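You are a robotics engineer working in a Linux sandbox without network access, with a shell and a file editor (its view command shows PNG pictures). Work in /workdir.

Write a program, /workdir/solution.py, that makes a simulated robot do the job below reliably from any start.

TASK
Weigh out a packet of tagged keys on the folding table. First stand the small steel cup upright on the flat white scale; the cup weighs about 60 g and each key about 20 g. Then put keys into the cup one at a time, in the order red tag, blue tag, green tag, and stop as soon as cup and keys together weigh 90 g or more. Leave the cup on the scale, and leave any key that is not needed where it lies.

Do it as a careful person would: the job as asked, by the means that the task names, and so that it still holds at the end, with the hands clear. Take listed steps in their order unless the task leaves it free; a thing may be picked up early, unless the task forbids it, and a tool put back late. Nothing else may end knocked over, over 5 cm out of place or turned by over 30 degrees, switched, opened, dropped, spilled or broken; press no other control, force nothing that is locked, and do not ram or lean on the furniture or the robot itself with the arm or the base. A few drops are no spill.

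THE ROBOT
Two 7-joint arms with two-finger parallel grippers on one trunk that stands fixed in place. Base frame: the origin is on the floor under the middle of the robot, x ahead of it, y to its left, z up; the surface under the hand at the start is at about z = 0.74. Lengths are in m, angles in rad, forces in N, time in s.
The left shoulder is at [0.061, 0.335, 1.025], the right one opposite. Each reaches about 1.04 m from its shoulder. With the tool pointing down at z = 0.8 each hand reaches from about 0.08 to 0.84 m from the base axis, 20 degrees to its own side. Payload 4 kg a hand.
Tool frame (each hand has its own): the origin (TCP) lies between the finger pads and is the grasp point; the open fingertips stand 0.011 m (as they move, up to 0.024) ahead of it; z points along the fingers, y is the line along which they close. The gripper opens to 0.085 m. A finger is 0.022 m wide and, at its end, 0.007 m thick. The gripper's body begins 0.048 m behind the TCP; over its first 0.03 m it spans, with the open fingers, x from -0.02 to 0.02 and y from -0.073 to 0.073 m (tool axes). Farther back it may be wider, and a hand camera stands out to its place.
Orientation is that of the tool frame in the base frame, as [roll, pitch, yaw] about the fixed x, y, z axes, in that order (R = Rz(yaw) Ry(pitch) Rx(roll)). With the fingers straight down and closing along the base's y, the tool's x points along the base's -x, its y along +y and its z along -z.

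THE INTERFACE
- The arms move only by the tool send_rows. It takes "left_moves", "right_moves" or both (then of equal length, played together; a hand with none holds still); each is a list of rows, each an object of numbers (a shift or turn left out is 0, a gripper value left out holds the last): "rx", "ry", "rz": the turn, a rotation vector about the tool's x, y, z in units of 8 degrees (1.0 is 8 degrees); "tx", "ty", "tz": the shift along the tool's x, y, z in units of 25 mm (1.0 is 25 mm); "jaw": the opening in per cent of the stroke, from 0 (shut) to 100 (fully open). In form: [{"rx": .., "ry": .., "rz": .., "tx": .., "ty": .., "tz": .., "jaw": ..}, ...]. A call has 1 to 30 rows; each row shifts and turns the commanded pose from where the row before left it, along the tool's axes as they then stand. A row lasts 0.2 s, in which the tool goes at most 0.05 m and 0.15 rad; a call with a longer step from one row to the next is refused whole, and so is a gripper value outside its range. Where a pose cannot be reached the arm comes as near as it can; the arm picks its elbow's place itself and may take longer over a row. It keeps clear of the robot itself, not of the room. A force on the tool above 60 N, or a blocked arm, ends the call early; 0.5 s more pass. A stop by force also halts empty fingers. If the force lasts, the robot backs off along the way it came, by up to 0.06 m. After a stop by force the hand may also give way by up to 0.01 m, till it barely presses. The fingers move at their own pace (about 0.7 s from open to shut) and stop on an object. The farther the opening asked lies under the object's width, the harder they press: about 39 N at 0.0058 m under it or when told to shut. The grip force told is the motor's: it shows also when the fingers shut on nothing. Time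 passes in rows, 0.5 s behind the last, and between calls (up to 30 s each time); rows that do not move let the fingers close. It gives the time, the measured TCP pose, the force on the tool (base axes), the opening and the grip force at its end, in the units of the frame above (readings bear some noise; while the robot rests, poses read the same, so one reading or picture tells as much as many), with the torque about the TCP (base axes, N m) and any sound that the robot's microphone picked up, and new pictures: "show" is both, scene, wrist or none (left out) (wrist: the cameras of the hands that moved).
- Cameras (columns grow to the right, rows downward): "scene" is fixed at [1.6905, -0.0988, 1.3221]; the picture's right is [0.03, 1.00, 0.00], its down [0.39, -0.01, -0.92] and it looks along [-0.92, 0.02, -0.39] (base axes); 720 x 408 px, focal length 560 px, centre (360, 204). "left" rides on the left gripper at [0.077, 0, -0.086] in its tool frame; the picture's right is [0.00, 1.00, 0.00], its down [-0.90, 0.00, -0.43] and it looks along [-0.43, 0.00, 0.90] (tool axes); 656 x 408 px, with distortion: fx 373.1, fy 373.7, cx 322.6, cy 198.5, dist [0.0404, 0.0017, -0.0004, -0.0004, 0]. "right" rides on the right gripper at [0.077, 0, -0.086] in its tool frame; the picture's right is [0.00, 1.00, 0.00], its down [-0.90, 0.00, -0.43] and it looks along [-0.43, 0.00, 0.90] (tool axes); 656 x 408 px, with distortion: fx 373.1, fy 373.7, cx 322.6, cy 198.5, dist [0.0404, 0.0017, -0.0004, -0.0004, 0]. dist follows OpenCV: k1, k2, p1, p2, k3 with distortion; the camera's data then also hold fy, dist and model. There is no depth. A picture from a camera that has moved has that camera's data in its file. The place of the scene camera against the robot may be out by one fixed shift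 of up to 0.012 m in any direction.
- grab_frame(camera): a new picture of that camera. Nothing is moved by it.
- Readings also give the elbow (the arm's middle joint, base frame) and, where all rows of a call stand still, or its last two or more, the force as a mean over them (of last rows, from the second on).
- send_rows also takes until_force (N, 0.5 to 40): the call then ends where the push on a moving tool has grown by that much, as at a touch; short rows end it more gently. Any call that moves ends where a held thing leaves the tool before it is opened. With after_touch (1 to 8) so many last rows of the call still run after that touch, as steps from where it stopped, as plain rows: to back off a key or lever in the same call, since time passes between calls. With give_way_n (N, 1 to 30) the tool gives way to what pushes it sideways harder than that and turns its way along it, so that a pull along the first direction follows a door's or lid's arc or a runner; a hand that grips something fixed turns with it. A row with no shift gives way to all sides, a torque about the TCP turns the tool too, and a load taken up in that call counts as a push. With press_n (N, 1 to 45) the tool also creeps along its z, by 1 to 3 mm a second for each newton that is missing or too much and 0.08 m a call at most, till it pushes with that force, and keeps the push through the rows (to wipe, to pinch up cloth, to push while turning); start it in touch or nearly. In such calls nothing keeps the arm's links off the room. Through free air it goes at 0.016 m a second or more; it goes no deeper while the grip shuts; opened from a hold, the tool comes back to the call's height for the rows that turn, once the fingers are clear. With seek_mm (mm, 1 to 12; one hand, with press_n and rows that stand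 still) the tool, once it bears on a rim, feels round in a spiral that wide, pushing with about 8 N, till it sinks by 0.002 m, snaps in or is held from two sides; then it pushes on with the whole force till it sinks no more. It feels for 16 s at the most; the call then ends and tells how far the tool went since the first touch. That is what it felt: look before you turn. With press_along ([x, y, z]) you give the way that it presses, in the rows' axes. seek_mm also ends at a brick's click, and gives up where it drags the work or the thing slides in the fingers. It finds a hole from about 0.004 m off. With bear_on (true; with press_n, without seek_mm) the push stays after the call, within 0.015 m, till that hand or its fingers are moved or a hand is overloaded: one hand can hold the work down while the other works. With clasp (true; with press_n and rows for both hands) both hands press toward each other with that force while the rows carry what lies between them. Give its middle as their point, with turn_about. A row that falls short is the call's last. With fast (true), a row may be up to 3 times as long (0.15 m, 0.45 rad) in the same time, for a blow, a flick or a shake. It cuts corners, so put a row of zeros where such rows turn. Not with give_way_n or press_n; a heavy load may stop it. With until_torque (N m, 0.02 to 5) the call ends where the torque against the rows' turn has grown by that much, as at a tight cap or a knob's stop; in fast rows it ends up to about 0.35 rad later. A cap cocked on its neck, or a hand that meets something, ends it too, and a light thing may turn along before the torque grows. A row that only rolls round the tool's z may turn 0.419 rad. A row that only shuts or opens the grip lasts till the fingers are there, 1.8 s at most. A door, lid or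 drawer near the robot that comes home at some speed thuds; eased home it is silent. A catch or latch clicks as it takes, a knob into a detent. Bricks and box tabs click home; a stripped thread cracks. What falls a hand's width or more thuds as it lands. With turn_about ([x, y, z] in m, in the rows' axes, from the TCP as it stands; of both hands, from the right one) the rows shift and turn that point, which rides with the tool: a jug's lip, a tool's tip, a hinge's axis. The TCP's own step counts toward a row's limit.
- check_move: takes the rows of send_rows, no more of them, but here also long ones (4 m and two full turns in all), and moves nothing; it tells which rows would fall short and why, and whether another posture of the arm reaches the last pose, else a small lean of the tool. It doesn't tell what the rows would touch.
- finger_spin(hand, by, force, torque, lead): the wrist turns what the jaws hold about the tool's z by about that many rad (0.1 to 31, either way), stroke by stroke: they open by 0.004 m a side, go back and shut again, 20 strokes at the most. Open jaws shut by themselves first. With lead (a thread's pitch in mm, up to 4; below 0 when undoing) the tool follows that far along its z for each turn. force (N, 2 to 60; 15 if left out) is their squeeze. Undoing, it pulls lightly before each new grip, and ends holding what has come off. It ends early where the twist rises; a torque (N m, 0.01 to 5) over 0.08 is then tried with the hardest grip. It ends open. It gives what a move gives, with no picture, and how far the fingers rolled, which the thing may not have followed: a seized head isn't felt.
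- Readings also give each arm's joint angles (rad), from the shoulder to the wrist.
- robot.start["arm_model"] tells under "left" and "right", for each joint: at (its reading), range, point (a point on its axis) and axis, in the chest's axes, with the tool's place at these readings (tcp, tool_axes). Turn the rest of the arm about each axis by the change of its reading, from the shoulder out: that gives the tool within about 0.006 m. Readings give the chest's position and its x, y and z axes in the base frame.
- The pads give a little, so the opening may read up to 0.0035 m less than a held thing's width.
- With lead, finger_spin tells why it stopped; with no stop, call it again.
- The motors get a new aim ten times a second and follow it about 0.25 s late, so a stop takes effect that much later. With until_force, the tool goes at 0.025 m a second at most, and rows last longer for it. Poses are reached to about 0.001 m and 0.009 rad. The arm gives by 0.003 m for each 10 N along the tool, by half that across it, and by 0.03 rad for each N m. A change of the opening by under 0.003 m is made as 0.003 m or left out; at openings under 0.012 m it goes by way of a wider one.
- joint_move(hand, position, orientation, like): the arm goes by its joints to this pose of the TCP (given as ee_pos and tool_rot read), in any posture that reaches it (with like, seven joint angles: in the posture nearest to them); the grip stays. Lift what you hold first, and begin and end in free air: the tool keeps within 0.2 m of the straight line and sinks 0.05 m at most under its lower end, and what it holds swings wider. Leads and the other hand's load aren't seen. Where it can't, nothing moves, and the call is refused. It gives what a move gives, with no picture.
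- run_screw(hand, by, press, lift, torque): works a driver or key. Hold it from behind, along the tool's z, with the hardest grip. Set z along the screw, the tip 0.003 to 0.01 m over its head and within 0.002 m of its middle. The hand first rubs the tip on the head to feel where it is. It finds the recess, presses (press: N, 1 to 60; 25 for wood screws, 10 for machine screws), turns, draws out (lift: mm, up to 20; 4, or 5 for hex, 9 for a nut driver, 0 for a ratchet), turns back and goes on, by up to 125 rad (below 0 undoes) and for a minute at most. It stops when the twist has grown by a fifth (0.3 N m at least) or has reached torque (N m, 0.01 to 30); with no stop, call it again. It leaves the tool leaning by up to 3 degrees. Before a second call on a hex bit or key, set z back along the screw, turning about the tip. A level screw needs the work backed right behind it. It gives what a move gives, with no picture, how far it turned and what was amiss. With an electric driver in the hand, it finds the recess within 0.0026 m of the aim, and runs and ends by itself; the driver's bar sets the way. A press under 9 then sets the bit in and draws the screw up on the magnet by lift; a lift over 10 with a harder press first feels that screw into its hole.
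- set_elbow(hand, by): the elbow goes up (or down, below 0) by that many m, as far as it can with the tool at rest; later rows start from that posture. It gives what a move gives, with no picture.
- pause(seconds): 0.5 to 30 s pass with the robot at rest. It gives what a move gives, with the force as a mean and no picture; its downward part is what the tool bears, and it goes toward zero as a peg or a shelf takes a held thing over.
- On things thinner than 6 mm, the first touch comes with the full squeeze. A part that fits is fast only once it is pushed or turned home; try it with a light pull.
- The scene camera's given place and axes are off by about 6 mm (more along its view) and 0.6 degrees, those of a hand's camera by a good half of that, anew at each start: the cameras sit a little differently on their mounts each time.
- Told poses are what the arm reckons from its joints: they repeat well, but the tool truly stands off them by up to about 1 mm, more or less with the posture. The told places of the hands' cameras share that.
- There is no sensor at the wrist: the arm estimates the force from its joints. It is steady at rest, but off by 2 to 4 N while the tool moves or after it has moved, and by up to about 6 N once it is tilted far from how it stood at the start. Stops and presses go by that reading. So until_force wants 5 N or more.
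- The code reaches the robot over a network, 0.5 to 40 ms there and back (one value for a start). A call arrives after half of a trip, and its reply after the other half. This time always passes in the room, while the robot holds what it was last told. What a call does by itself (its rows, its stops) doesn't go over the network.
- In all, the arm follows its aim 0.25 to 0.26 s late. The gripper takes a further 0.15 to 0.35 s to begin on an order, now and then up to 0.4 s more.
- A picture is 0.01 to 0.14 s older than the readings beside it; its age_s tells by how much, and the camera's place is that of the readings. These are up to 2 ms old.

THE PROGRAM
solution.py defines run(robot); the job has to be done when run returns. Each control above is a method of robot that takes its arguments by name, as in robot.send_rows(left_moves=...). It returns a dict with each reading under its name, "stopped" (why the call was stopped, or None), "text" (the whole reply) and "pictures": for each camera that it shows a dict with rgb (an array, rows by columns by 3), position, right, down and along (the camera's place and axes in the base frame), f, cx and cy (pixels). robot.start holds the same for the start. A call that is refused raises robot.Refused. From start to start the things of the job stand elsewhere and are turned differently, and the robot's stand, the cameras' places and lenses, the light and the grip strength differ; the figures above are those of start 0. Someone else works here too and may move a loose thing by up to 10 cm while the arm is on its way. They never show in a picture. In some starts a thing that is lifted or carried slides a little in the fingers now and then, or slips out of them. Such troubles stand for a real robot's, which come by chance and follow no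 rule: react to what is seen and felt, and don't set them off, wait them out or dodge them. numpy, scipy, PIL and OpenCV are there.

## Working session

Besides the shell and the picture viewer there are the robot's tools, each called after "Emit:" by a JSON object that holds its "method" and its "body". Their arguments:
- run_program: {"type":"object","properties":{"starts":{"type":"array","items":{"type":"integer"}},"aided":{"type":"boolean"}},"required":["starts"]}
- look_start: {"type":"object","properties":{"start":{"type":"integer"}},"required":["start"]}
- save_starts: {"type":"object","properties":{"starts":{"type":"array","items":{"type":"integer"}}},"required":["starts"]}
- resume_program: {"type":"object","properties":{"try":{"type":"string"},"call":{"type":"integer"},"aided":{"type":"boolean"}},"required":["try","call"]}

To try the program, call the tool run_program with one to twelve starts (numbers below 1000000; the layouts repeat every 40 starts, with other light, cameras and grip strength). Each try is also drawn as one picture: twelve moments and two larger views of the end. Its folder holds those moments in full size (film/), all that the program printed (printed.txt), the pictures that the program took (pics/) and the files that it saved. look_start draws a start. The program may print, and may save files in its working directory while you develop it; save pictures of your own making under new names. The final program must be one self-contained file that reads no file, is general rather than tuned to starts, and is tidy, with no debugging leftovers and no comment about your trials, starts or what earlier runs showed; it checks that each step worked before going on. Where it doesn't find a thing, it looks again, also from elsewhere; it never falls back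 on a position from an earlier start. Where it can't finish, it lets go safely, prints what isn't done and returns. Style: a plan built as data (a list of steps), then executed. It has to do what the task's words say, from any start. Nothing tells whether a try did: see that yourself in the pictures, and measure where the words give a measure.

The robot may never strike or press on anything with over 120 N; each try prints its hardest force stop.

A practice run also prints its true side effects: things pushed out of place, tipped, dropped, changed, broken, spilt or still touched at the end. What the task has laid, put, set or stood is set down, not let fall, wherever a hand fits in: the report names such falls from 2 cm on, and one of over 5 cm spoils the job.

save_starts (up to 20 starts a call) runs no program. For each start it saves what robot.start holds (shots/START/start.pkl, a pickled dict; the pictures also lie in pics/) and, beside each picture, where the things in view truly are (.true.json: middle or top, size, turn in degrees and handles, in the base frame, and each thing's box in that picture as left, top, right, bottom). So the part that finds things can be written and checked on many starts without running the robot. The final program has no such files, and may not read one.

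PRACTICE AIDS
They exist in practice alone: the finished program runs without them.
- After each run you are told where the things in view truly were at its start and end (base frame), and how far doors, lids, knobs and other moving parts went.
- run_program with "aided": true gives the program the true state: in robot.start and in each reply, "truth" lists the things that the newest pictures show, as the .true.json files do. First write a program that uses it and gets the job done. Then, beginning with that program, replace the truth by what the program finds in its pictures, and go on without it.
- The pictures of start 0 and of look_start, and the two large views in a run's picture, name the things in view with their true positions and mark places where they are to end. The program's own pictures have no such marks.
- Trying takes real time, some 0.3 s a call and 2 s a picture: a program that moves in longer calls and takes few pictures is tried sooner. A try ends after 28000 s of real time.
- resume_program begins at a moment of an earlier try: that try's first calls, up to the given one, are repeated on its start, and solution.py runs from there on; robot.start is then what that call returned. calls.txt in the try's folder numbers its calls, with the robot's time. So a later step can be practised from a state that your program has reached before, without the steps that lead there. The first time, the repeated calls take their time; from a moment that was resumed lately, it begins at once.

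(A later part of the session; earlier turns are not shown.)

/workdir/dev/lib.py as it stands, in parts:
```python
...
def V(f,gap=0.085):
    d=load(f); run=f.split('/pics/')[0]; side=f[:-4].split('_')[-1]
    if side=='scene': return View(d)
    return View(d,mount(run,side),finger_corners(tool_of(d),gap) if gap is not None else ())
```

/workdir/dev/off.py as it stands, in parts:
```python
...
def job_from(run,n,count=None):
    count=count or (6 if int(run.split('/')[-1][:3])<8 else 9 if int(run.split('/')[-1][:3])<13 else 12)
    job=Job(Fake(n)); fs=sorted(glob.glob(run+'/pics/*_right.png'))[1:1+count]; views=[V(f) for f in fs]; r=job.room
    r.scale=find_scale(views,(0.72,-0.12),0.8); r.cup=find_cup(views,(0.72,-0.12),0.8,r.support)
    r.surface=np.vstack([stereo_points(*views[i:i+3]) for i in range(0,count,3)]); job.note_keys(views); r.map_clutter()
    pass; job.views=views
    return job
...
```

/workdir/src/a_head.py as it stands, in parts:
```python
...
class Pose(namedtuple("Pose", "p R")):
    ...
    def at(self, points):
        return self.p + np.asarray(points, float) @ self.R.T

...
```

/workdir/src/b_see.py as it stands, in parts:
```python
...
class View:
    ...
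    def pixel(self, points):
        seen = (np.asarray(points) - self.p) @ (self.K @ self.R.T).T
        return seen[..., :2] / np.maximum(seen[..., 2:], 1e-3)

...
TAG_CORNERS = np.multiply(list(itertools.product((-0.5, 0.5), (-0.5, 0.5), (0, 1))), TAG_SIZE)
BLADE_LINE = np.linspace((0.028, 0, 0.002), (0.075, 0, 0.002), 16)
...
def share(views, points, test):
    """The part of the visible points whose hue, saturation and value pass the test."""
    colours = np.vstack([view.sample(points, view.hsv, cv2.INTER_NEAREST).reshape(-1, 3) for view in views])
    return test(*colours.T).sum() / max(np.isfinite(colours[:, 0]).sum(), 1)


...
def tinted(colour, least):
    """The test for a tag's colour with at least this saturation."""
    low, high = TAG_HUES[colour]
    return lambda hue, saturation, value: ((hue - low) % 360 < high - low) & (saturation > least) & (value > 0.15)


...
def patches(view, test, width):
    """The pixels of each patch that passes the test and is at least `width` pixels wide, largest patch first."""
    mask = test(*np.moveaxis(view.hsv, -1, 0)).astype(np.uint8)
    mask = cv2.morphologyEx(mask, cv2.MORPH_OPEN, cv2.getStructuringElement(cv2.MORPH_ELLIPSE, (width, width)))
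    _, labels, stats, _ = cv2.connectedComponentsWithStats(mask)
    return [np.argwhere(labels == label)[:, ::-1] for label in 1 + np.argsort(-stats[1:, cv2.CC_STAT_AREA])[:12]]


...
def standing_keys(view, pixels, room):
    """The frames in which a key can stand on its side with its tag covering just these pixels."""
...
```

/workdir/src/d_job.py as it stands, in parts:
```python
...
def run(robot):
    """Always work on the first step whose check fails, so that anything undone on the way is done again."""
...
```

```bash
cd /workdir && cat src/d_job.py
```

```text
# ---------------------------------------------------------------- choosing grips

# A way to take a thing, or to shift it by `slide`: the tool's pose is frame.times(hold), the fingers open to `gap`.
Grip = namedtuple("Grip", "merit hand frame hold gap slide", defaults=[None])

HOVER, PINCH_GAP, TIGHT_GAP, RELEASE_GAP = 0.065, 0.044, 0.037, 0.038
OPEN_SPOT = (-0.2, 0.06, 0)  # in front of the scale


def cup_on_spot(hand, hold, spot):
    """The cup's frame when this hand stands it on the spot with the fingers pointing outward."""
    return Pose.level(*(spot + UP * CUP_HEIGHT), hand.outward(spot) - bearing(hold.R[:, 2]))


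def plan_cup(hands):
    """The roomiest grip on the cup's sides with which it can be stood on the pan."""
    room, grips = hands[0].room, []
    frames = [room.cup.turned(deg(azimuth) - room.cup.yaw) for azimuth in range(-80, 81, 10)]
    for hand, frame, tilt in itertools.product(hands, frames, (30, 40, 50)):
        hold = Pose(-UP * 0.022, attitude(0, deg(tilt)))
        grasp, place = frame.times(hold), cup_on_spot(hand, hold, room.pan).times(hold)
        poses = [grasp, grasp.backed(0.04), grasp.backed(0.08), grasp.raised(0.07), place, place.raised(0.06)]
        at_cup, *on_the_way = hand.clearance(poses, hand_balls(FULL_GAP), ("cup",))
        spaces = np.array([room.clearance(placed(grasp, finger_balls(FULL_GAP)), ("cup",)), at_cup, min(on_the_way)])
        if spaces.min() > 0.002:
            cost = (abs(wrap(frame.yaw - hand.outward(grasp.p))) + abs(tilt - 36) / 30 + hand.reluctance(grasp)
                    + 50 * np.maximum([0.01, 0.02, 0.045] - spaces, 0).sum())
            grips.append(Grip(-cost, hand, frame, hold, FULL_GAP))
    if not grips:
        raise Trouble("no hand can get at the cup")
    return best(grips)


def plan_release(hand, hold):
    """(merit, entry pose, release pose) of the gentlest way to stand a held key in the cup, or None."""
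    room, options = hand.room, []
    for turned, lean, back in itertools.product((0, -15, 15, -30, 30, -45, 45), (20, 15, 10), (0.014, 0.019)):
        azimuth = hand.outward(room.cup.p) + deg(turned)
        for height in np.arange(0.004, 0.041, 0.003):
            cost = 100 * height + 5 * math.cos(deg(lean)) + abs(turned) / 25 - 4.3
            if options and cost > -best(options)[0]:
                break
            key = room.key_in_cup(azimuth, deg(lean), height, back)
            rise = UP * (CUP_HEIGHT + 0.018 - height) + heading(azimuth) * 0.006
            keys = [key.shifted(rise * part) for part in (0, 0.25, 0.6, 1)]
            if room.clearance([placed(key, KEY_BALLS) for key in keys], ("scale",)).min() > 0.003:
                poses = [key.times(hold) for key in keys]
                twisted = abs(hand.swing_and_roll(poses[0])[1]) > deg(100)
                space = -1 if twisted else hand.clearance(poses, gripper_balls(RELEASE_GAP)).min()
                if space > 0.003:
                    options.append((-cost, poses[-1], poses[0]))
                if space > 0.003 or space == -1:
                    break
    return best(options)


def standing(R, gap, point):
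    """The tool pose with these axes whose lowest fingertip stands level with the point, the tips centred on it."""
    fingers = placed(Pose(np.zeros(3), R), finger_balls(gap))
    middle = R @ (0, 0, fingertip(gap) - 0.004)
    return Pose(np.subtract(point, (*middle[:2], (fingers[:, 2] - fingers[:, 3]).min())), R)


@cache
def tag_hold(tilt, side, along):
    """The tool's pose in a lying key's frame when the fingertips stand on the ground beside its tag."""
    return standing(turn((deg(side), 0, 0)) @ attitude(math.pi, -deg(tilt)), TAG_SIZE[1], (along, 0, 0.001))


def plan_pinch(hands, colour):
    """The best grip on a lying key's tag with which it can be put in the cup, or None."""
    room, grips = hands[0].room, []
    key = room.keys[colour]
    ground, names = room.under(key)
    for hand, tilt, side in itertools.product(hands, (10, 0, 20, -10, -20, 35), (0, 5, -5)):
        for along, gap in itertools.product((-0.009, -0.004, 0.001, 0.006), (PINCH_GAP, TIGHT_GAP)):
            grasp = ground.times(tag_hold(tilt, side, along))
            roll = abs(hand.swing_and_roll(grasp)[1])
            space = hand.clearance([grasp, grasp.raised(0.03), grasp.raised(HOVER)], hand_balls(gap), (colour,)).min()
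            if space == -1 or roll > deg(180 if hand.side == "left" else 150):
                break
            fingers = room.clearance(placed(grasp, finger_balls(gap)), (colour, *names))
            if space > 0.005 and fingers > 0.001:
                cost = (abs(tilt - 8) / 15 + abs(side) / 4 + 60 * (along + 0.009) + 0.4 * (gap == TIGHT_GAP)
                        + 150 * max(0.02 - space, 0) + 1500 * max(0.004 - fingers, 0) + 4 * max(roll - deg(165), 0)
                        + 10 * sideways(key) + (hand.side == "right") + hand.reluctance(grasp))
                grips.append(Grip(-cost, hand, key, key.inverse().times(grasp), gap))
    grips.sort(key=lambda grip: -grip.merit)
    return best(grip._replace(merit=grip.merit + release[0]) for grip in grips[:16]
                if (release := plan_release(grip.hand, grip.hold)))


def slides(hands, colour):
    """The clear ways along which a lying key can be slid, those that leave it the most room first."""
    room, options = hands[0].room, []
    key = room.keys[colour]
    touched = (colour, "table", "scale") if room.over_scale(key.at(KEY_BALLS[:, :3]), 0.006).any() else (colour, "table")
    for angle, length in itertools.product(range(0, 360, 20), (0.02, 0.035, 0.05)):
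        way = heading(deg(angle)) * length
        path = [key] + [room.settle(key.shifted(way * part)) for part in np.linspace(0.2, 1, 5)]
        spaces = room.clearance([placed(frame, KEY_BALLS) for frame in path], touched)
        clear = spaces[-1] > 0.002 and spaces.min() > min(spaces[0], 0.003) - 0.001
        if clear and max(frame.p[2] for frame in path) < key.p[2] + 0.002 and room.on_table(path[-1].p):
            end, names = room.under(path[-1])
            grasp = end.times(tag_hold(0, 0, -0.004))
            space = max(hand.clearance([grasp], gripper_balls(PINCH_GAP), (colour, *names))[0] for hand in hands)
            toppling = 0.05 * sideways(key) * abs(unit(way) @ key.R[:, 2])
            options.append((np.clip(space, 0, 0.025) + toppling - 0.2 * apart(end.p, room.scale.at(OPEN_SPOT)), way))
    return [way for _, way in sorted(options, key=lambda option: -option[0])]


def plan_slide(hands, colour):
    """The best way to press shut fingers on a key's tag and slide it to where there is more room, or None."""
    room = hands[0].room
    key = room.keys[colour]
    for way in slides(hands, colour):
        way, grips = 1.4 * way, []  # the tag lags behind the fingers
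        for hand, roll, tilt, along in itertools.product(hands, range(-100, 101, 20), (0, 20, 40, 55), (0, 0.01)):
            R = attitude(hand.outward(key.p) + deg(roll), deg(tilt))
            press = standing(R, 0.0, key.at((along, 0, TAG_SIZE[2] / 2)) + UP * (0.004 + 0.01 * sideways(key) ** 2))
            poses = [press.shifted(way * part).raised(up) for part in (0, 0.3, 0.6, 1) for up in (0, HOVER)]
            space = hand.clearance(poses, gripper_balls(0.0), (colour, *room.under(key)[1])).min()
            if space > 0.003 and hand.clearance([press.raised(HOVER)], gripper_balls(PINCH_GAP))[0] > 0.003:
                cost = (tilt / 30 + abs(roll) / 150 + 30 * along + 200 * max(0.02 - space, 0)
                        + (hand.side == "right") + hand.reluctance(press))
                grips.append(Grip(-cost, hand, key, key.inverse().times(press), 0.0, way))
        if grips:
            return best(grips)
    return None


# ---------------------------------------------------------------- the job

# Places of the right hand for the first look at the table, and places round the scale for any later search.
SURVEY_STATIONS = ((0.41, -0.24, 1.15), (0.53, -0.22, 1.15), (0.64, -0.2, 1.13), (0.76, -0.17, 1.11))
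SEARCH_SPOTS = ((-0.2, 0.08, 0), (-0.05, 0.13, 0), (0.02, 0, 0), (-0.16, -0.1, 0), (-0.02, -0.22, 0), (0.13, 0, 0))


class Job:
    """The actions of the plan, and what they have seen so far."""

    def __init__(self, robot):
        self.room, readings = Room(), dict(robot.start)
        self.hands = self.left, self.right = [Hand(robot, side, self.room, readings) for side in ("left", "right")]
        self.active = None  # the hand that is not at rest
        self.unfolded = self.weighed = False
        self.grams = CUP_GRAMS  # the cup with the keys in it
        self.offered = None  # the key that was last taken up
        self.lost_at, self.slid = {}, Counter()

    def use(self, hand):
        """Make room for this hand."""
        if self.active not in (None, hand):
            self.active.travel(self.active.rest)
        self.active = hand
        return hand

    def view_from(self, target, distance, turned=0, tilts=(33, 42, 52, 62)):
        """A picture of the target from above, by the hand at work if it can get there."""
        hands = sorted(self.hands, key=lambda hand: hand is not self.active)
        for hand, tilt, more in itertools.product(hands[:1] if hands[0].load else hands, tilts, (0, -25, 25)):
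            pose = hand.facing(target, distance, hand.outward(target) + deg(turned + more), deg(tilt))
            if hand.clearance([pose], hand.body(FULL_GAP))[0] > 0.02:
                self.use(hand).travel(pose)
                if not hand.load:
                    hand.set_gap(FULL_GAP)
                return hand.look()
        raise Trouble("no hand can look there")

    def search(self, name):
        """Pictures of the place where a thing was lost, and then of all the table round the scale."""
        spots = [self.lost_at.get(name, self.room.scale.p), *self.room.scale.at(SEARCH_SPOTS)]
        for turned, spot in itertools.product((0, -25), spots):
            with suppress(Trouble):
                yield self.view_from(np.append(spot[:2], TABLE), 0.32, turned)

    def note_keys(self, views):
        """Take down the keys that lie in these pictures; returns their colours."""
        room = self.room
        keys = {colour: find_key(views, colour, room) for colour in KEY_ORDER if colour not in room.packed}
        keys = {colour: key for colour, key in keys.items() if key is not None}
        room.keys.update(keys)
        room.ground += [key.p for key in keys.values()]
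        return list(keys)

    def lose(self, name, spot):
        self.lost_at[name] = spot
        self.room.keys.pop(name, None)
        if name == "cup":
            self.room.cup = None

    def unfold(self):
        """Turn the hands, high above the table, so that their cameras face away from the robot."""
        for hand in self.hands:
            hand.run_to([hand.pose.raised(max(1.13 - hand.pose.p[2], 0))])
        self.left.take_posture(self.left.rest)
        self.use(self.right).take_posture(Pose(np.array(SURVEY_STATIONS[0]), attitude(0, deg(25))))
        self.unfolded = True

    def survey(self):
        """Find the scale, the keys and the cup, and map what else stands on the table."""
        room, hand, views, surface = self.room, self.use(self.right), [], []
        for station, way in zip(SURVEY_STATIONS, itertools.cycle((0.04, -0.04))):
            for aside in (-way, 0, way):
                hand.travel(Pose(np.add(station, (0, aside, 0)), attitude(0, deg(25))))
                views.append(hand.look())
            surface.append(stereo_points(*views[-3:]))
        middle = np.append(np.mean(SURVEY_STATIONS, 0)[:2] + 0.1, TABLE)
        room.scale = find_scale(views, middle, 0.8) or find_scale([self.view_from(middle, 0.5)], middle, 0.9)
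        if room.scale is None:
            raise Trouble("it is not in view")
        room.cup = find_cup(views, middle, 0.8, room.support)
        self.note_keys(views)
        room.surface = np.vstack(surface)
        room.map_clutter()

    def seek_cup(self):
        room = self.room
        for view in self.search("cup"):
            room.cup = find_cup([view], view.on_plane(view.K[:2, 2], Pose.level(0, 0, TABLE)), 0.5, room.support)
            if room.cup is not None:
                return room.map_clutter()
        raise Trouble("it is not in view")

    def seek_key(self, colour):
        if not any(colour in self.note_keys([view]) for view in self.search(colour)):
            raise Trouble("it is not in view")

    def take_cup(self):
        """Close in on the cup, looking at it on the way, and grip it."""
        room, grip = self.room, plan_cup(self.hands)
        hand, frame = self.use(grip.hand), grip.frame
        hand.tried.append(frame.times(grip.hold))
        hand.travel(frame.times(grip.hold).backed(0.08))
        hand.set_gap(FULL_GAP)
        for back, tolerance in ((0.05, 0.015), (0.0, 0.006)):
            room.cup = find_cup([hand.look()], frame.p, 0.3, room.support)
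            if room.cup is None or apart(room.cup.p, frame.p) > tolerance:
                self.lost_at["cup"] = frame.p
                raise Trouble("it is no longer where it was")
            frame = Pose(room.cup.p, frame.R)
            hand.run_to([frame.times(grip.hold).backed(back)], 0.01)
        self.lose("cup", frame.p)
        if not shows_rim(hand.look(), frame):
            hand.run_to([hand.pose.backed(0.075)], 0.01)
            raise Trouble("it is not between the fingers")
        hand.grip(Load("cup", grip.hold, frame), 0.065, 0.078)
        hand.run_to([hand.pose.raised(0.03)], 0.01)
        return hand

    def set_down(self, hand, frame):
        """Lower the load into this frame until it touches, let go and draw back."""
        name, place = hand.load.name, frame.times(hand.load.hold)
        hand.travel(place.raised(0.025), 0.018)
        if not hand.feel(place.raised(-0.015), force=5):
            raise Trouble("nothing was felt under it")
        hand.let_go()
        if name == "cup":
            self.room.cup = frame
            hand.run_to([hand.pose.backed(0.075)], 0.01)
        else:
            self.room.keys[name] = frame
            hand.run_to([hand.pose.raised(0.04)], 0.01)

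    def stand_cup(self):
        hand = self.take_cup()
        self.weighed = False
        self.set_down(hand, cup_on_spot(hand, hand.load.hold, self.room.pan))

    def weigh(self):
        """Look at the scale: whether the cup stands on it, whether the last key is in it, and what it shows."""
        room, readings = self.room, []
        self.lost_at["cup"] = room.pan
        for turned in (0, 25, -25):
            view = self.view_from(room.scale.at((-0.02, 0, 0.03)), 0.25, turned)
            room.scale = find_scale([view], room.scale.p, 0.45) or room.scale
            cup = find_cup([view], room.pan, 0.25, room.support)
            if cup is None:
                continue
            room.cup = cup
            leans = {colour: lean for colour in KEY_ORDER if (lean := tag_in_cup(view, cup, colour)) is not None}
            arrived = self.offered in leans and self.offered not in room.packed
            expected = self.grams + KEY_GRAMS * arrived
            readings.append(read_display(view, room.scale))
            if readings[-1] is not None and (abs(readings[-1] - expected) <= 10 or readings[-1] in readings[:-1]):
                grams = readings[-1]
                break
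            grams = expected
        if not readings:
            room.cup = None
        if not room.cup_on_pan():
            return
        if grams < self.grams - KEY_GRAMS / 2:
            room.packed, self.grams = leans, grams
        elif arrived and grams > self.grams + KEY_GRAMS / 4:
            room.packed[self.offered], self.grams = leans[self.offered], grams
        elif self.offered is None:
            self.grams = grams
        self.weighed = True
        self.note_keys([view])
        print(f"The cup with {len(room.packed)} keys weighs {self.grams} g.")

    def choose_grip(self, colour):
        """A pinch that will get the key into the cup, or a slide if there is none or only a cramped one."""
        grip = plan_pinch(self.hands, colour) if sideways(self.room.keys[colour]) < 0.5 else None
        if grip is None or grip.merit < -6 - 2 * self.slid[colour]:
            grip = plan_slide(self.hands, colour) or grip
        if grip is None:
            self.lose(colour, self.room.keys[colour].p)
            raise Trouble("no hand can get at it")
        return grip

    def close_in(self, colour):
        """Hover over the key until the best grip stays the same, then go down to just above it."""
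        for looks in range(4):
            grip = self.choose_grip(colour)
            hand, grasp = self.use(grip.hand), grip.frame.times(grip.hold)
            if looks == 3 or looks and hand.pose.miss(grasp.raised(HOVER)) < 0.035:
                break
            hand.tried.append(grasp)
            hand.travel(grasp.raised(HOVER))
            hand.set_gap(grip.gap or PINCH_GAP)
            view = hand.look()
            if colour not in self.note_keys([view]) and not shows_tag(view, grip.frame, colour):
                self.lose(colour, grasp.p)
                raise Trouble("it is no longer where it was")
            hand.tried.pop()
        hand.tried.append(grasp)
        hand.set_gap(grip.gap)
        hand.travel(grasp.raised(0.024), 0.01)
        self.lose(colour, grip.frame.p)
        return grip

    def slide_key(self, grip, colour):
        hand, press = grip.hand, grip.frame.times(grip.hold)
        self.slid[colour] += 1
        if not hand.feel(press.raised(-0.006)):
            raise Trouble("it was not felt under the fingers")
        hand.follow([hand.pose.shifted(grip.slide)], 0.005, press_n=7, press_along=(-UP @ hand.pose.R).tolist())
        hand.run_to([hand.pose.raised(HOVER)], 0.01)

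    def take_key(self, grip, colour):
        room, hand, key = self.room, grip.hand, grip.frame
        if not shows_tag(hand.look(), key, colour):
            raise Trouble("it is no longer where it was")
        sunk = fingertip(TAG_SIZE[1]) - fingertip(grip.gap)
        if hand.feel(key.times(grip.hold).raised(-0.012 - sunk)):
            hand.follow([hand.pose.raised(0.0008 + sunk)])
        hand.grip(Load(colour, grip.hold, key), 0.022, 0.032)
        self.offered, self.weighed = colour, False
        beside_scale = room.over_scale(key.p, 0.03) and not room.over_scale(key.p)
        clear = hand.pose.shifted(heading(bearing(key.p - room.scale.p)) * 0.015 * beside_scale)
        hand.run_to([clear.raised(0.001), clear.raised(0.03)], 0.01)

    def insert_key(self, hand):
        """Look at the cup and at how the key sits in the fingers, then stand it in the cup and let go."""
        room, colour = self.room, hand.load.name
        view = self.view_from(room.cup.p - 0.05 * heading(hand.outward(room.cup.p)), 0.24, tilts=(50, 58, 42))
        cup = find_cup([view], room.cup.p, 0.3, room.support)
        if cup is None or not room.over_scale(cup.p):
            raise Trouble("the cup is no longer on the scale")
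        room.cup = cup
        seen = find_held_key(view, hand.pose.times(hand.load.hold.inverse()))
        hand.load = hand.load._replace(hold=seen.inverse().times(hand.pose))
        release = plan_release(hand, hand.load.hold) if shows_tag(view, seen, colour) else None
        if release is None:
            raise Trouble("it has shifted in the fingers")
        _, entry, release = release
        hand.travel(entry, 0.012)
        hand.run_to([release.shifted((entry.p - release.p) * 0.35)], 0.012)
        hand.feel(release)
        hand.let_go()
        self.lost_at[colour] = room.pan
        hand.run_to([hand.pose.backed(0.02), hand.pose.backed(0.04).raised(0.04)], 0.01)

    def add_key(self, colour):
        """Put the key in the cup or, if it lies too awkwardly for that, slide it to a better place first."""
        grip = self.close_in(colour)
        if grip.slide is None:
            self.take_key(grip, colour)
            self.insert_key(grip.hand)
        else:
            self.slide_key(grip, colour)

    def key_settled(self, colour):
        return colour in self.room.packed or self.grams >= TARGET_GRAMS

    def key_located(self, colour):
        return colour in self.room.keys or self.key_settled(colour)

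    def recover(self):
        """Put back what the hand at work still holds, and lift it clear."""
        hand = self.active
        if hand is None:
            return
        hand.send([{}] * 3)
        if hand.load and hand.gap > 0.01:
            with suppress(Trouble):
                self.set_down(hand, hand.load.origin)
        if hand.load:
            self.lose(hand.load.name, hand.pose.p)
            if hand.gap > 0.01:
                with suppress(Trouble):
                    hand.feel(hand.pose.raised(TABLE - hand.pose.p[2]), force=5)
                hand.let_go()
            hand.load = None
        hand.follow([hand.pose.raised(np.clip(TABLE + 0.16 - hand.pose.p[2], 0, 0.075))])

    def withdraw(self):
        self.use(None)


# ---------------------------------------------------------------- the plan

# `done` checks the step; `patience` is how often its action may go wrong.
Step = namedtuple("Step", "name action done patience")


def build_plan(job):
    room = job.room
    plan = [Step("raise the arms", job.unfold, lambda: job.unfolded, 2),
            Step("find the scale", job.survey, lambda: room.scale is not None, 2),
            Step("find the cup", job.seek_cup, lambda: room.cup is not None, 2),
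            Step("stand the cup on the scale", job.stand_cup, room.cup_on_pan, 8),
            Step("read the scale", job.weigh, lambda: job.weighed, 4)]
    for colour in KEY_ORDER:
        plan += [Step(f"find the {colour} key, if it is needed",
                      partial(job.seek_key, colour), partial(job.key_located, colour), 2),
                 Step(f"put the {colour} key in the cup, if it is needed",
                      partial(job.add_key, colour), partial(job.key_settled, colour), 8)]
    return plan + [Step("draw the hands back", job.withdraw, lambda: job.active is None, 3)]


def run(robot):
    """Always work on the first step whose check fails, so that anything undone on the way is done again."""
    job, setbacks = Job(robot), Counter()
    plan = build_plan(job)
    for _ in range(80):
        step = next((step for step in plan if not step.done()), None)
        if step is None:
            return
        if setbacks[step.name] >= step.patience:
            break
        try:
            step.action()
        except (Trouble, robot.Refused) as trouble:
            print(f"Setback in '{step.name}': {trouble}")
            setbacks[step.name] += 1
            with suppress(Trouble, robot.Refused):
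                job.recover()
    with suppress(Trouble, robot.Refused):
        job.withdraw()
    print("Not done:", "; ".join(step.name for step in plan if not step.done()))
```

```bash
cd /workdir && cat dev/t30.py; echo ------; cat dev/chaos2.py; echo ------; cat dev/debug.py; echo -----; cat dev/ed.py; echo ----; cat dev/mont.py; echo ---; cat dev/off.py; ls dev runs | head -150
```

```text
exec(open('/workdir/dev/off.py').read())
# all hand pictures: report standing or tilted detections
from multiprocessing import Pool
def one(run):
    n=int(run.split('start')[-1]); job=job_from(run,n); r=job.room; out=[run]; r.keys={}; cnt=Counter()
    L=open(run+'/log.txt').read().splitlines(); gaps=[]; g=0.085
    for f in sorted(glob.glob(run+'/pics/*_[lr]*.png'))[14:][:LIM]:
        v=V(f,None)
        for c in ('red','blue'):
            k=find_key([v],c,r)
            if k is None: continue
            cnt[c]+=1
            if k.R[2,2]<0.99: out.append(f"   {os.path.basename(f)} {c} {k.at((0.0285,0,0.004)).round(3)} {np.degrees(Rotation.from_matrix(k.R).as_euler('xyz')).round()}")
    return '\n'.join(out)+f" {dict(cnt)}"
LIM=int(sys.argv[1])
if __name__=='__main__':
    cv2.setNumThreads(1)
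    with Pool(2) as p:
        for o in p.imap(one,sys.argv[2:]): print(o,flush=True)
------

_ik = Job.insert_key
_dropped = set()
def _insert(self, hand):
    colour, room = hand.load.name, self.room
    if colour in _dropped:
        return _ik(self, hand)
    _dropped.add(colour)
    rng = np.random.default_rng(int(abs(self.left.mount_error[0]) * 1e7) + len(_dropped))
    mode = rng.choice(["edge", "green", "cup"], p=[0.7, 0.15, 0.15])
    for _ in range(3000):
        yaw = rng.uniform(-3.14, 3.14)
        if mode == "edge":
            spot = room.scale.at((rng.uniform(-0.17, 0.03), rng.uniform(-0.07, 0.14), 0.008))
            if room.settle(Pose.level(*spot, yaw)).R[2, 2] > 0.99: continue
        elif mode == "green":
            spot = room.keys["green"].at((rng.uniform(-0.02, 0.05), rng.uniform(-0.02, 0.02), 0.02))
        else:
            spot = room.cup.p + heading(rng.uniform(1.5, 4)) * rng.uniform(0.05, 0.075) + UP * rng.uniform(-0.04, 0.02)
        key = Pose.level(*spot, yaw)
        pose = key.times(hand.load.hold)
        if hand.clearance([pose], hand.body())[0] > 0.005 and abs(hand.swing_and_roll(pose)[1]) < 2.6:
            break
    hand.travel(pose, 0.015)
    hand.send([{"jaw": 45}])
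    hand.follow([hand.pose.raised(0.04)])
    hand.send([{"jaw": 0}])
    print("dropped", colour, mode, room.scale.local(spot).round(3), round(math.degrees(yaw)))
    raise Trouble("chaos")
Job.insert_key = _insert
------


# dev logging
np.set_printoptions(precision=4, suppress=True, linewidth=200)
LOG = open("log.txt", "w")
def _log(*a):
    print(*a, file=LOG, flush=True)
def _wrap(cls, name, show):
    old = getattr(cls, name)
    def new(self, *a, **k):
        try:
            out = old(self, *a, **k)
        except Exception as e:
            _log("   ", name, "raised", e); raise
        _log("   ", name, show(self, a, out))
        return out
    setattr(cls, name, new)
def _state(h):
    return f"{h.side} t={h.readings['time']:.1f} p={h.pose.p} z={h.pose.R[:,2].round(2)} gap={h.gap:.4f} elbow={np.round(h.reading('elbow'),2)} q={np.round(h.reading('joint angles'),2)}"
_wrap(Hand, "run_to", lambda h, a, o: f"{_state(h)} miss={h.pose.miss(a[0][-1]):.4f}")
_wrap(Hand, "feel", lambda h, a, o: f"{o} {_state(h)} left={h.pose.p - a[0].p}")
_wrap(Hand, "grip", lambda h, a, o: _state(h))
_wrap(Hand, "look", lambda h, a, o: f"{h.side} t={h.readings['time']:.1f}")
for _n in ("survey", "seek_cup", "seek_key", "take_cup", "stand_cup", "weigh", "close_in", "slide_key", "take_key", "insert_key", "recover"):
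    _wrap(Job, _n, lambda j, a, o: f"DONE scale={j.room.scale.p} cup={j.room.cup and j.room.cup.p} keys={ {c: (k.p.round(4), round(math.degrees(k.yaw))) for c, k in j.room.keys.items()} } packed={j.room.packed}")
_pk, _pc, _ps = plan_pinch, plan_cup, plan_slide
def _show(g):
    if g is None: _log("plan none"); return g
    p = g.frame.times(g.hold); _log("plan", g.hand.side, round(g.merit, 2), p.p, "hold", g.hold.p, g.hold.R[:, 2], "az", round(math.degrees(bearing(p.R[:, 2]))), "gap", g.gap, "roll", round(math.degrees(g.hand.swing_and_roll(p)[1])), "slide", g.slide); return g
def plan_pinch(*a): return _show(_pk(*a))
def plan_slide(*a): return _show(_ps(*a))
def plan_cup(*a): return _show(_pc(*a))
_fh = find_held_key
def find_held_key(view, told):
    seen = _fh(view, told); d = told.inverse().times(seen)
    _log("held", d.p, np.degrees(turn_vector(d.R))[1].round(), "tip", told.local(seen.at((TIP_AT, 0, 0))) - (TIP_AT, 0, 0)); return seen
-----
def edit(p, *pairs):
    s=open(p).read()
    for a,b in pairs:
        assert s.count(a)==1,(p,a,s.count(a))
        s=s.replace(a,b)
    open(p,'w').write(s)
----
import sys,cv2,numpy as np,glob,os
out=sys.argv[1]; cols=int(sys.argv[2]); w=int(sys.argv[3]); files=sys.argv[4:]
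ims=[]
for f in files:
    im=cv2.imread(f); im=cv2.resize(im,(w,int(w*408/656)),interpolation=cv2.INTER_AREA)
    cv2.putText(im,os.path.basename(f)[:-4],(5,18),0,0.6,(0,255,255),2); ims.append(im)
while len(ims)%cols: ims.append(np.zeros_like(ims[0]))
cv2.imwrite(out,np.vstack([np.hstack(ims[i:i+cols]) for i in range(0,len(ims),cols)]))
---
exec(open('/workdir/dev/lib.py').read()); exec(open('/workdir/src/c_move.py').read()); exec(open('/workdir/src/d_job.py').read())
class Fake:
    def __init__(s,n): s.start=pickle.load(open(f'/workdir/shots/{n%40}/start.pkl','rb'))
def job_from(run,n,count=None):
    count=count or (6 if int(run.split('/')[-1][:3])<8 else 9 if int(run.split('/')[-1][:3])<13 else 12)
    job=Job(Fake(n)); fs=sorted(glob.glob(run+'/pics/*_right.png'))[1:1+count]; views=[V(f) for f in fs]; r=job.room
    r.scale=find_scale(views,(0.72,-0.12),0.8); r.cup=find_cup(views,(0.72,-0.12),0.8,r.support)
    r.surface=np.vstack([stereo_points(*views[i:i+3]) for i in range(0,count,3)]); job.note_keys(views); r.map_clutter()
    pass; job.views=views
    return job
def hmap(room,zoom=6):
    P=room.clutter.data; H=np.zeros((100,130))
    i=np.rint((1.15-P[:,0])/0.008).astype(int); j=np.rint((0.36-P[:,1])/0.008).astype(int); k=(i>=0)&(i<100)&(j>=0)&(j<130)
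    np.maximum.at(H,(i[k],j[k]),P[k,2])
    im=cv2.applyColorMap(np.clip((H-0.74)/0.30*255,0,255).astype(np.uint8),cv2.COLORMAP_TURBO); im[H==0]=0
    return cv2.resize(im,None,fx=zoom,fy=zoom,interpolation=0)
dev:
base.py
build.sh
chaos.py
chaos2.py
debug.py
ed.py
forceslide.py
glyph.py
held.py
lib.py
mont.py
off.py
setb.py
summ.py
t1.py
t10.py
t11.py
t12.py
t13.py
t14.py
t15.py
t16.py
t17.py
t18.py
t19.py
t2.py
t20.py
t21.py
t22.py
t23.py
t24.py
t25.py
t26.py
t27.py
t28.py
t29.py
t3.py
t30.py
t4.py
t5.py
t6.py
t7.py
t8.py
t9.py
truth.py
vis0.py
x1.py
x2.py

runs:
003_start2
004_start0
005_start0
006_start0
007_start1
007_start10
007_start11
007_start12
007_start2
007_start3
007_start4
007_start5
007_start6
007_start7
007_start8
007_start9
008_start1
008_start12
008_start2
008_start8
009_start13
009_start14
009_start15
009_start16
009_start17
009_start18
009_start19
009_start20
009_start21
009_start22
009_start23
009_start24
010_start25
010_start26
010_start27
010_start28
010_start29
010_start30
010_start31
010_start32
010_start33
010_start34
010_start35
010_start36
011_start30
012_start37
012_start38
013_start3
013_start39
013_start4
013_start5
013_start7
013_start9
014_start44
014_start45
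014_start50
014_start51
014_start52
014_start63
015_start100
015_start101
015_start102
015_start103
015_start104
015_start105
015_start106
015_start107
015_start108
015_start109
015_start110
015_start111
016_start149
016_start150
016_start152
016_start153
016_start154
016_start155
```

```bash
cd /workdir && cat dev/lib.py && cat > dev/t31.py <<'EOF'
exec(open('/workdir/dev/off.py').read())
from multiprocessing import Pool
def one(run):
    n=int(run.split('start')[-1]); job=job_from(run,n); r=job.room; out=[run]; r.keys={}
    for f in sorted(glob.glob(run+'/pics/*_[lr]*.png'))[1:][:LIM]:
        v=V(f,None)
        for c in ('red','blue','green'):
            for least in (0.45,0.3,0.18,0.1):
                test=tinted(c,least)
                for patch in patches(v,test,5):
                    px=cv2.convexHull(patch)[:,0]
                    ks=list(standing_keys(v,px,r))
                    if not ks: continue
                    k=max(ks,key=lambda k:share([v],k.at(BLADE_LINE),brass))
                    hulls=[cv2.convexHull(np.float32(p)) for p in (px,v.pixel(k.at(TAG_CORNERS)))]
                    common=cv2.intersectConvexConvex(*hulls)[0]; iou=common/(sum(map(cv2.contourArea,hulls))-common)
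                    sat=np.median(v.hsv[patch[:,1],patch[:,0],1])
                    out.append(f"  {os.path.basename(f)[:-4]} {c} {least} {k.at((0.0285,0,0.004)).round(3)} iou {iou:.2f} fill {len(patch)/cv2.contourArea(hulls[0]):.2f} sat {sat:.2f} brass {share([v],k.at(BLADE_LINE),brass):.2f}")
    return '\n'.join(out)
LIM=int(sys.argv[1])
if __name__=='__main__':
    cv2.setNumThreads(1)
    with Pool(2) as p:
        for o in p.imap(one,sys.argv[2:]): print(o,flush=True)
EOF
timeout 500 python3 dev/t31.py 200 runs/016_start149 runs/016_start152 > view/t31.txt; wc -l view/t31.txt; head -120 view/t31.txt
```

```text
import json,pickle,glob,time,sys,os
exec(open('/workdir/src/a_head.py').read()); exec(open('/workdir/src/b_see.py').read())
np.set_printoptions(precision=4,suppress=True,linewidth=200)
def load(f):
    d=json.load(open(f[:-4]+'.json')); d['rgb']=cv2.imread(f)[:,:,::-1]; return d
CAM=Pose(np.array([0.077,0,-0.086]),Rotation.from_matrix(np.array([[0,1,0],[-0.9024,0,-0.4309],[-0.4309,0,0.9024]]).T).as_matrix())
def tool_of(d):
    v=View(d); return Pose(v.p,v.R).times(CAM.inverse())
_m={}
def mount(run,side):
    if (run,side) not in _m:
        d=load(f'{run}/pics/000_{side}.png'); _m[run,side]=measure_mount(View(d),tool_of(d))
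    return _m[run,side]
def V(f,gap=0.085):
    d=load(f); run=f.split('/pics/')[0]; side=f[:-4].split('_')[-1]
    if side=='scene': return View(d)
    return View(d,mount(run,side),finger_corners(tool_of(d),gap) if gap is not None else ())
156 view/t31.txt
runs/016_start149
  000_right blue 0.18 [ 0.71  -0.008  0.754] iou 0.71 fill 1.03 sat 0.29 brass 0.50
  023_right green 0.45 [ 0.493 -0.072  0.754] iou 0.71 fill 1.10 sat 0.48 brass 1.00
  030_right blue 0.45 [0.72  0.003 0.754] iou 0.73 fill 1.03 sat 0.61 brass 1.00
  030_right blue 0.3 [0.72  0.003 0.754] iou 0.72 fill 1.03 sat 0.61 brass 1.00
  030_right blue 0.18 [0.72  0.004 0.754] iou 0.70 fill 1.03 sat 0.61 brass 1.00
  030_right blue 0.1 [0.72  0.004 0.754] iou 0.69 fill 1.03 sat 0.61 brass 1.00
  030_right green 0.3 [ 0.495 -0.075  0.754] iou 0.75 fill 1.01 sat 0.44 brass 1.00
  030_right green 0.18 [ 0.495 -0.075  0.754] iou 0.72 fill 1.01 sat 0.43 brass 1.00
  030_right green 0.1 [ 0.495 -0.075  0.754] iou 0.72 fill 1.02 sat 0.43 brass 1.00
  044_right blue 0.45 [0.724 0.002 0.754] iou 0.86 fill 0.96 sat 0.64 brass 1.00
  044_right blue 0.3 [0.724 0.003 0.754] iou 0.82 fill 0.92 sat 0.62 brass 1.00
  044_right blue 0.18 [0.723 0.004 0.754] iou 0.79 fill 0.91 sat 0.62 brass 1.00
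  069_right blue 0.45 [0.722 0.003 0.754] iou 0.72 fill 1.01 sat 0.64 brass 1.00
  069_right blue 0.3 [0.722 0.003 0.754] iou 0.71 fill 1.03 sat 0.64 brass 1.00
  069_right blue 0.18 [0.722 0.004 0.754] iou 0.71 fill 1.02 sat 0.64 brass 1.00
  069_right blue 0.1 [0.722 0.004 0.754] iou 0.70 fill 1.02 sat 0.64 brass 1.00
  069_right blue 0.1 [ 0.8   -0.152  0.772] iou 0.77 fill 0.94 sat 0.11 brass 0.00
  241_left blue 0.1 [ 0.57  -0.061  0.754] iou 0.70 fill 0.95 sat 0.17 brass 0.00
  245_left blue 0.45 [ 0.649 -0.07   0.754] iou 0.70 fill 0.79 sat 0.64 brass 0.62
  245_left blue 0.3 [ 0.649 -0.07   0.754] iou 0.68 fill 0.81 sat 0.62 brass 0.62
  273_left blue 0.1 [0.753 0.005 0.754] iou 0.73 fill 0.75 sat 0.13 brass 0.00
  322_left blue 0.45 [ 0.646 -0.07   0.754] iou 0.70 fill 0.63 sat 0.65 brass 0.69
  322_left blue 0.3 [ 0.646 -0.07   0.754] iou 0.68 fill 0.66 sat 0.65 brass 0.12
  339_left blue 0.45 [ 0.647 -0.069  0.754] iou 0.83 fill 1.00 sat 0.63 brass 0.62
  339_left blue 0.3 [ 0.647 -0.069  0.754] iou 0.83 fill 1.00 sat 0.63 brass 0.62
  339_left blue 0.18 [ 0.646 -0.069  0.754] iou 0.85 fill 1.00 sat 0.63 brass 0.06
  344_left blue 0.3 [ 0.647 -0.069  0.754] iou 0.69 fill 1.00 sat 0.60 brass 0.62
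  344_left blue 0.18 [ 0.647 -0.069  0.754] iou 0.72 fill 0.99 sat 0.59 brass 0.62
  356_left blue 0.1 [0.753 0.004 0.754] iou 0.73 fill 0.73 sat 0.13 brass 0.00
  360_left blue 0.45 [ 0.647 -0.07   0.754] iou 0.81 fill 1.01 sat 0.63 brass 0.69
  360_left blue 0.3 [ 0.646 -0.07   0.754] iou 0.84 fill 1.02 sat 0.63 brass 0.62
  360_left blue 0.18 [ 0.658 -0.014  0.754] iou 0.85 fill 1.02 sat 0.62 brass 0.00
  372_left blue 0.45 [ 0.619 -0.068  0.754] iou 0.77 fill 1.03 sat 0.65 brass 0.94
  372_left blue 0.3 [ 0.619 -0.068  0.754] iou 0.88 fill 1.03 sat 0.63 brass 1.00
  372_left blue 0.18 [ 0.619 -0.068  0.754] iou 0.90 fill 1.03 sat 0.63 brass 1.00
  372_left blue 0.1 [ 0.619 -0.068  0.754] iou 0.90 fill 1.03 sat 0.63 brass 1.00
  375_left blue 0.3 [ 0.62  -0.068  0.754] iou 0.75 fill 1.03 sat 0.59 brass 0.50
  375_left blue 0.18 [ 0.62  -0.068  0.754] iou 0.81 fill 1.03 sat 0.56 brass 0.50
  375_left blue 0.1 [ 0.62  -0.068  0.754] iou 0.81 fill 1.03 sat 0.56 brass 0.50
  378_left blue 0.3 [ 0.618 -0.068  0.754] iou 0.75 fill 1.03 sat 0.60 brass 0.62
  378_left blue 0.18 [ 0.617 -0.067  0.754] iou 0.80 fill 1.03 sat 0.59 brass 0.62
  378_left blue 0.1 [ 0.617 -0.068  0.754] iou 0.82 fill 1.03 sat 0.59 brass 0.62
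  385_left red 0.1 [ 0.687 -0.005  0.754] iou 0.71 fill 0.47 sat 0.11 brass 0.00
  385_left blue 0.18 [ 0.636 -0.013  0.754] iou 0.77 fill 0.79 sat 0.20 brass 0.00
  388_left blue 0.18 [ 0.777 -0.166  0.772] iou 0.69 fill 0.86 sat 0.21 brass 0.00
  394_left blue 0.45 [ 0.618 -0.069  0.754] iou 0.82 fill 1.04 sat 0.64 brass 0.88
  394_left blue 0.3 [ 0.618 -0.068  0.754] iou 0.89 fill 1.03 sat 0.63 brass 0.88
  394_left blue 0.18 [ 0.618 -0.069  0.754] iou 0.87 fill 1.04 sat 0.62 brass 0.62
  394_left blue 0.1 [ 0.618 -0.069  0.754] iou 0.87 fill 1.04 sat 0.62 brass 0.62
  397_left blue 0.3 [ 0.619 -0.069  0.754] iou 0.74 fill 1.03 sat 0.59 brass 0.56
  397_left blue 0.18 [ 0.619 -0.068  0.754] iou 0.80 fill 1.03 sat 0.58 brass 0.44
  397_left blue 0.1 [ 0.619 -0.068  0.754] iou 0.80 fill 1.03 sat 0.57 brass 0.50
  400_left blue 0.3 [ 0.616 -0.068  0.754] iou 0.76 fill 1.03 sat 0.59 brass 0.50
  400_left blue 0.18 [ 0.616 -0.068  0.754] iou 0.81 fill 1.03 sat 0.58 brass 0.44
  400_left blue 0.1 [ 0.616 -0.068  0.754] iou 0.82 fill 1.03 sat 0.58 brass 0.44
  412_left blue 0.18 [ 0.841 -0.166  0.772] iou 0.74 fill 0.69 sat 0.19 brass 0.00
  415_left blue 0.1 [ 0.771 -0.092  0.772] iou 0.71 fill 0.82 sat 0.14 brass 0.00
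  420_left blue 0.45 [ 0.619 -0.068  0.754] iou 0.79 fill 1.03 sat 0.65 brass 0.94
  420_left blue 0.3 [ 0.619 -0.068  0.754] iou 0.89 fill 1.03 sat 0.63 brass 0.94
  420_left blue 0.18 [ 0.619 -0.068  0.754] iou 0.90 fill 1.03 sat 0.62 brass 0.88
  420_left blue 0.1 [ 0.619 -0.068  0.754] iou 0.90 fill 1.03 sat 0.62 brass 0.88
  423_left blue 0.3 [ 0.62  -0.068  0.754] iou 0.75 fill 1.03 sat 0.58 brass 0.62
  423_left blue 0.18 [ 0.62  -0.068  0.754] iou 0.80 fill 1.03 sat 0.56 brass 0.25
  423_left blue 0.1 [ 0.62  -0.068  0.754] iou 0.81 fill 1.03 sat 0.56 brass 0.31
  426_left blue 0.3 [ 0.618 -0.067  0.754] iou 0.75 fill 1.03 sat 0.60 brass 0.81
  426_left blue 0.18 [ 0.618 -0.067  0.754] iou 0.80 fill 1.03 sat 0.60 brass 0.81
  426_left blue 0.1 [ 0.618 -0.067  0.754] iou 0.82 fill 1.02 sat 0.59 brass 0.81
  429_left red 0.18 [ 0.786 -0.076  0.772] iou 0.70 fill 0.57 sat 0.38 brass 0.00
  432_left blue 0.18 [ 0.636 -0.013  0.754] iou 0.81 fill 0.81 sat 0.20 brass 0.00
  435_left blue 0.18 [ 0.772 -0.161  0.772] iou 0.80 fill 0.90 sat 0.21 brass 0.00
  442_left blue 0.45 [ 0.618 -0.069  0.754] iou 0.82 fill 1.03 sat 0.64 brass 0.94
  442_left blue 0.3 [ 0.618 -0.068  0.754] iou 0.88 fill 1.03 sat 0.63 brass 0.94
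  442_left blue 0.18 [ 0.618 -0.068  0.754] iou 0.86 fill 1.03 sat 0.62 brass 0.94
  442_left blue 0.1 [ 0.618 -0.068  0.754] iou 0.86 fill 1.03 sat 0.62 brass 0.94
  445_left blue 0.3 [ 0.619 -0.068  0.754] iou 0.74 fill 1.02 sat 0.60 brass 0.62
  445_left blue 0.18 [ 0.619 -0.068  0.754] iou 0.80 fill 1.02 sat 0.58 brass 0.56
  445_left blue 0.1 [ 0.619 -0.068  0.754] iou 0.80 fill 1.02 sat 0.58 brass 0.56
  448_left blue 0.3 [ 0.617 -0.068  0.754] iou 0.76 fill 1.02 sat 0.60 brass 0.94
  448_left blue 0.18 [ 0.617 -0.069  0.754] iou 0.80 fill 1.03 sat 0.59 brass 0.44
  448_left blue 0.1 [ 0.616 -0.069  0.754] iou 0.83 fill 1.03 sat 0.58 brass 0.38
  451_left red 0.1 [ 0.802 -0.078  0.772] iou 0.68 fill 0.89 sat 0.29 brass 0.00
  457_left blue 0.18 [ 0.838 -0.17   0.772] iou 0.82 fill 0.69 sat 0.19 brass 0.00
  460_left blue 0.1 [ 0.771 -0.094  0.772] iou 0.71 fill 0.82 sat 0.14 brass 0.00
runs/016_start152
  000_right red 0.45 [ 0.578 -0.089  0.754] iou 0.79 fill 1.03 sat 0.62 brass 1.00
  000_right red 0.3 [ 0.578 -0.089  0.754] iou 0.79 fill 1.03 sat 0.62 brass 1.00
  000_right red 0.18 [ 0.578 -0.089  0.754] iou 0.79 fill 1.03 sat 0.62 brass 1.00
  000_right red 0.1 [ 0.578 -0.089  0.754] iou 0.79 fill 1.03 sat 0.62 brass 1.00
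  009_right blue 0.45 [0.649 0.047 0.754] iou 0.80 fill 1.03 sat 0.63 brass 1.00
  009_right blue 0.3 [0.649 0.047 0.754] iou 0.79 fill 1.03 sat 0.63 brass 1.00
  009_right blue 0.18 [0.649 0.047 0.754] iou 0.77 fill 1.03 sat 0.63 brass 1.00
  009_right blue 0.1 [0.649 0.047 0.754] iou 0.77 fill 1.04 sat 0.63 brass 1.00
  012_right green 0.1 [ 0.675 -0.146  0.772] iou 0.81 fill 0.95 sat 0.12 brass 0.00
  019_right blue 0.45 [0.651 0.047 0.754] iou 0.73 fill 1.04 sat 0.65 brass 1.00
  019_right blue 0.3 [0.651 0.047 0.754] iou 0.71 fill 1.04 sat 0.65 brass 0.94
  019_right blue 0.18 [0.651 0.047 0.754] iou 0.70 fill 1.03 sat 0.65 brass 1.00
  019_right blue 0.1 [0.651 0.047 0.754] iou 0.70 fill 1.04 sat 0.65 brass 1.00
  023_right blue 0.45 [0.651 0.047 0.754] iou 0.78 fill 1.04 sat 0.65 brass 0.94
  023_right blue 0.3 [0.651 0.047 0.754] iou 0.77 fill 1.04 sat 0.65 brass 0.81
  023_right blue 0.18 [0.651 0.047 0.754] iou 0.76 fill 1.03 sat 0.65 brass 0.94
  023_right blue 0.1 [0.651 0.047 0.754] iou 0.76 fill 1.04 sat 0.65 brass 0.94
  026_right blue 0.45 [0.651 0.047 0.754] iou 0.84 fill 1.03 sat 0.65 brass 0.94
  026_right blue 0.3 [0.651 0.044 0.754] iou 0.85 fill 1.05 sat 0.65 brass 1.00
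  026_right blue 0.18 [0.651 0.047 0.754] iou 0.81 fill 1.03 sat 0.65 brass 0.88
  026_right blue 0.1 [0.65  0.047 0.754] iou 0.81 fill 1.03 sat 0.65 brass 0.81
  030_right blue 0.45 [0.653 0.045 0.754] iou 0.85 fill 1.04 sat 0.65 brass 0.69
  030_right blue 0.3 [0.653 0.045 0.754] iou 0.83 fill 1.03 sat 0.65 brass 0.69
  030_right blue 0.18 [0.653 0.045 0.754] iou 0.83 fill 1.03 sat 0.65 brass 0.88
  030_right blue 0.1 [0.653 0.046 0.754] iou 0.84 fill 1.03 sat 0.65 brass 0.44
  033_right blue 0.45 [0.653 0.046 0.754] iou 0.79 fill 1.04 sat 0.65 brass 1.00
  033_right blue 0.3 [0.653 0.044 0.754] iou 0.78 fill 1.05 sat 0.65 brass 1.00
  033_right blue 0.18 [0.653 0.046 0.754] iou 0.78 fill 1.03 sat 0.64 brass 0.88
  033_right blue 0.1 [0.653 0.046 0.754] iou 0.77 fill 1.03 sat 0.64 brass 1.00
  037_right blue 0.45 [0.654 0.046 0.754] iou 0.73 fill 1.04 sat 0.65 brass 1.00
  037_right blue 0.3 [0.653 0.047 0.754] iou 0.73 fill 1.04 sat 0.64 brass 0.88
  037_right blue 0.18 [0.653 0.047 0.754] iou 0.71 fill 1.03 sat 0.64 brass 0.88
  037_right blue 0.1 [0.653 0.046 0.754] iou 0.70 fill 1.04 sat 0.64 brass 1.00
  047_right blue 0.1 [0.636 0.041 0.754] iou 0.77 fill 0.79 sat 0.11 brass 0.00
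  069_right blue 0.45 [0.656 0.043 0.754] iou 0.82 fill 1.01 sat 0.66 brass 0.44
```

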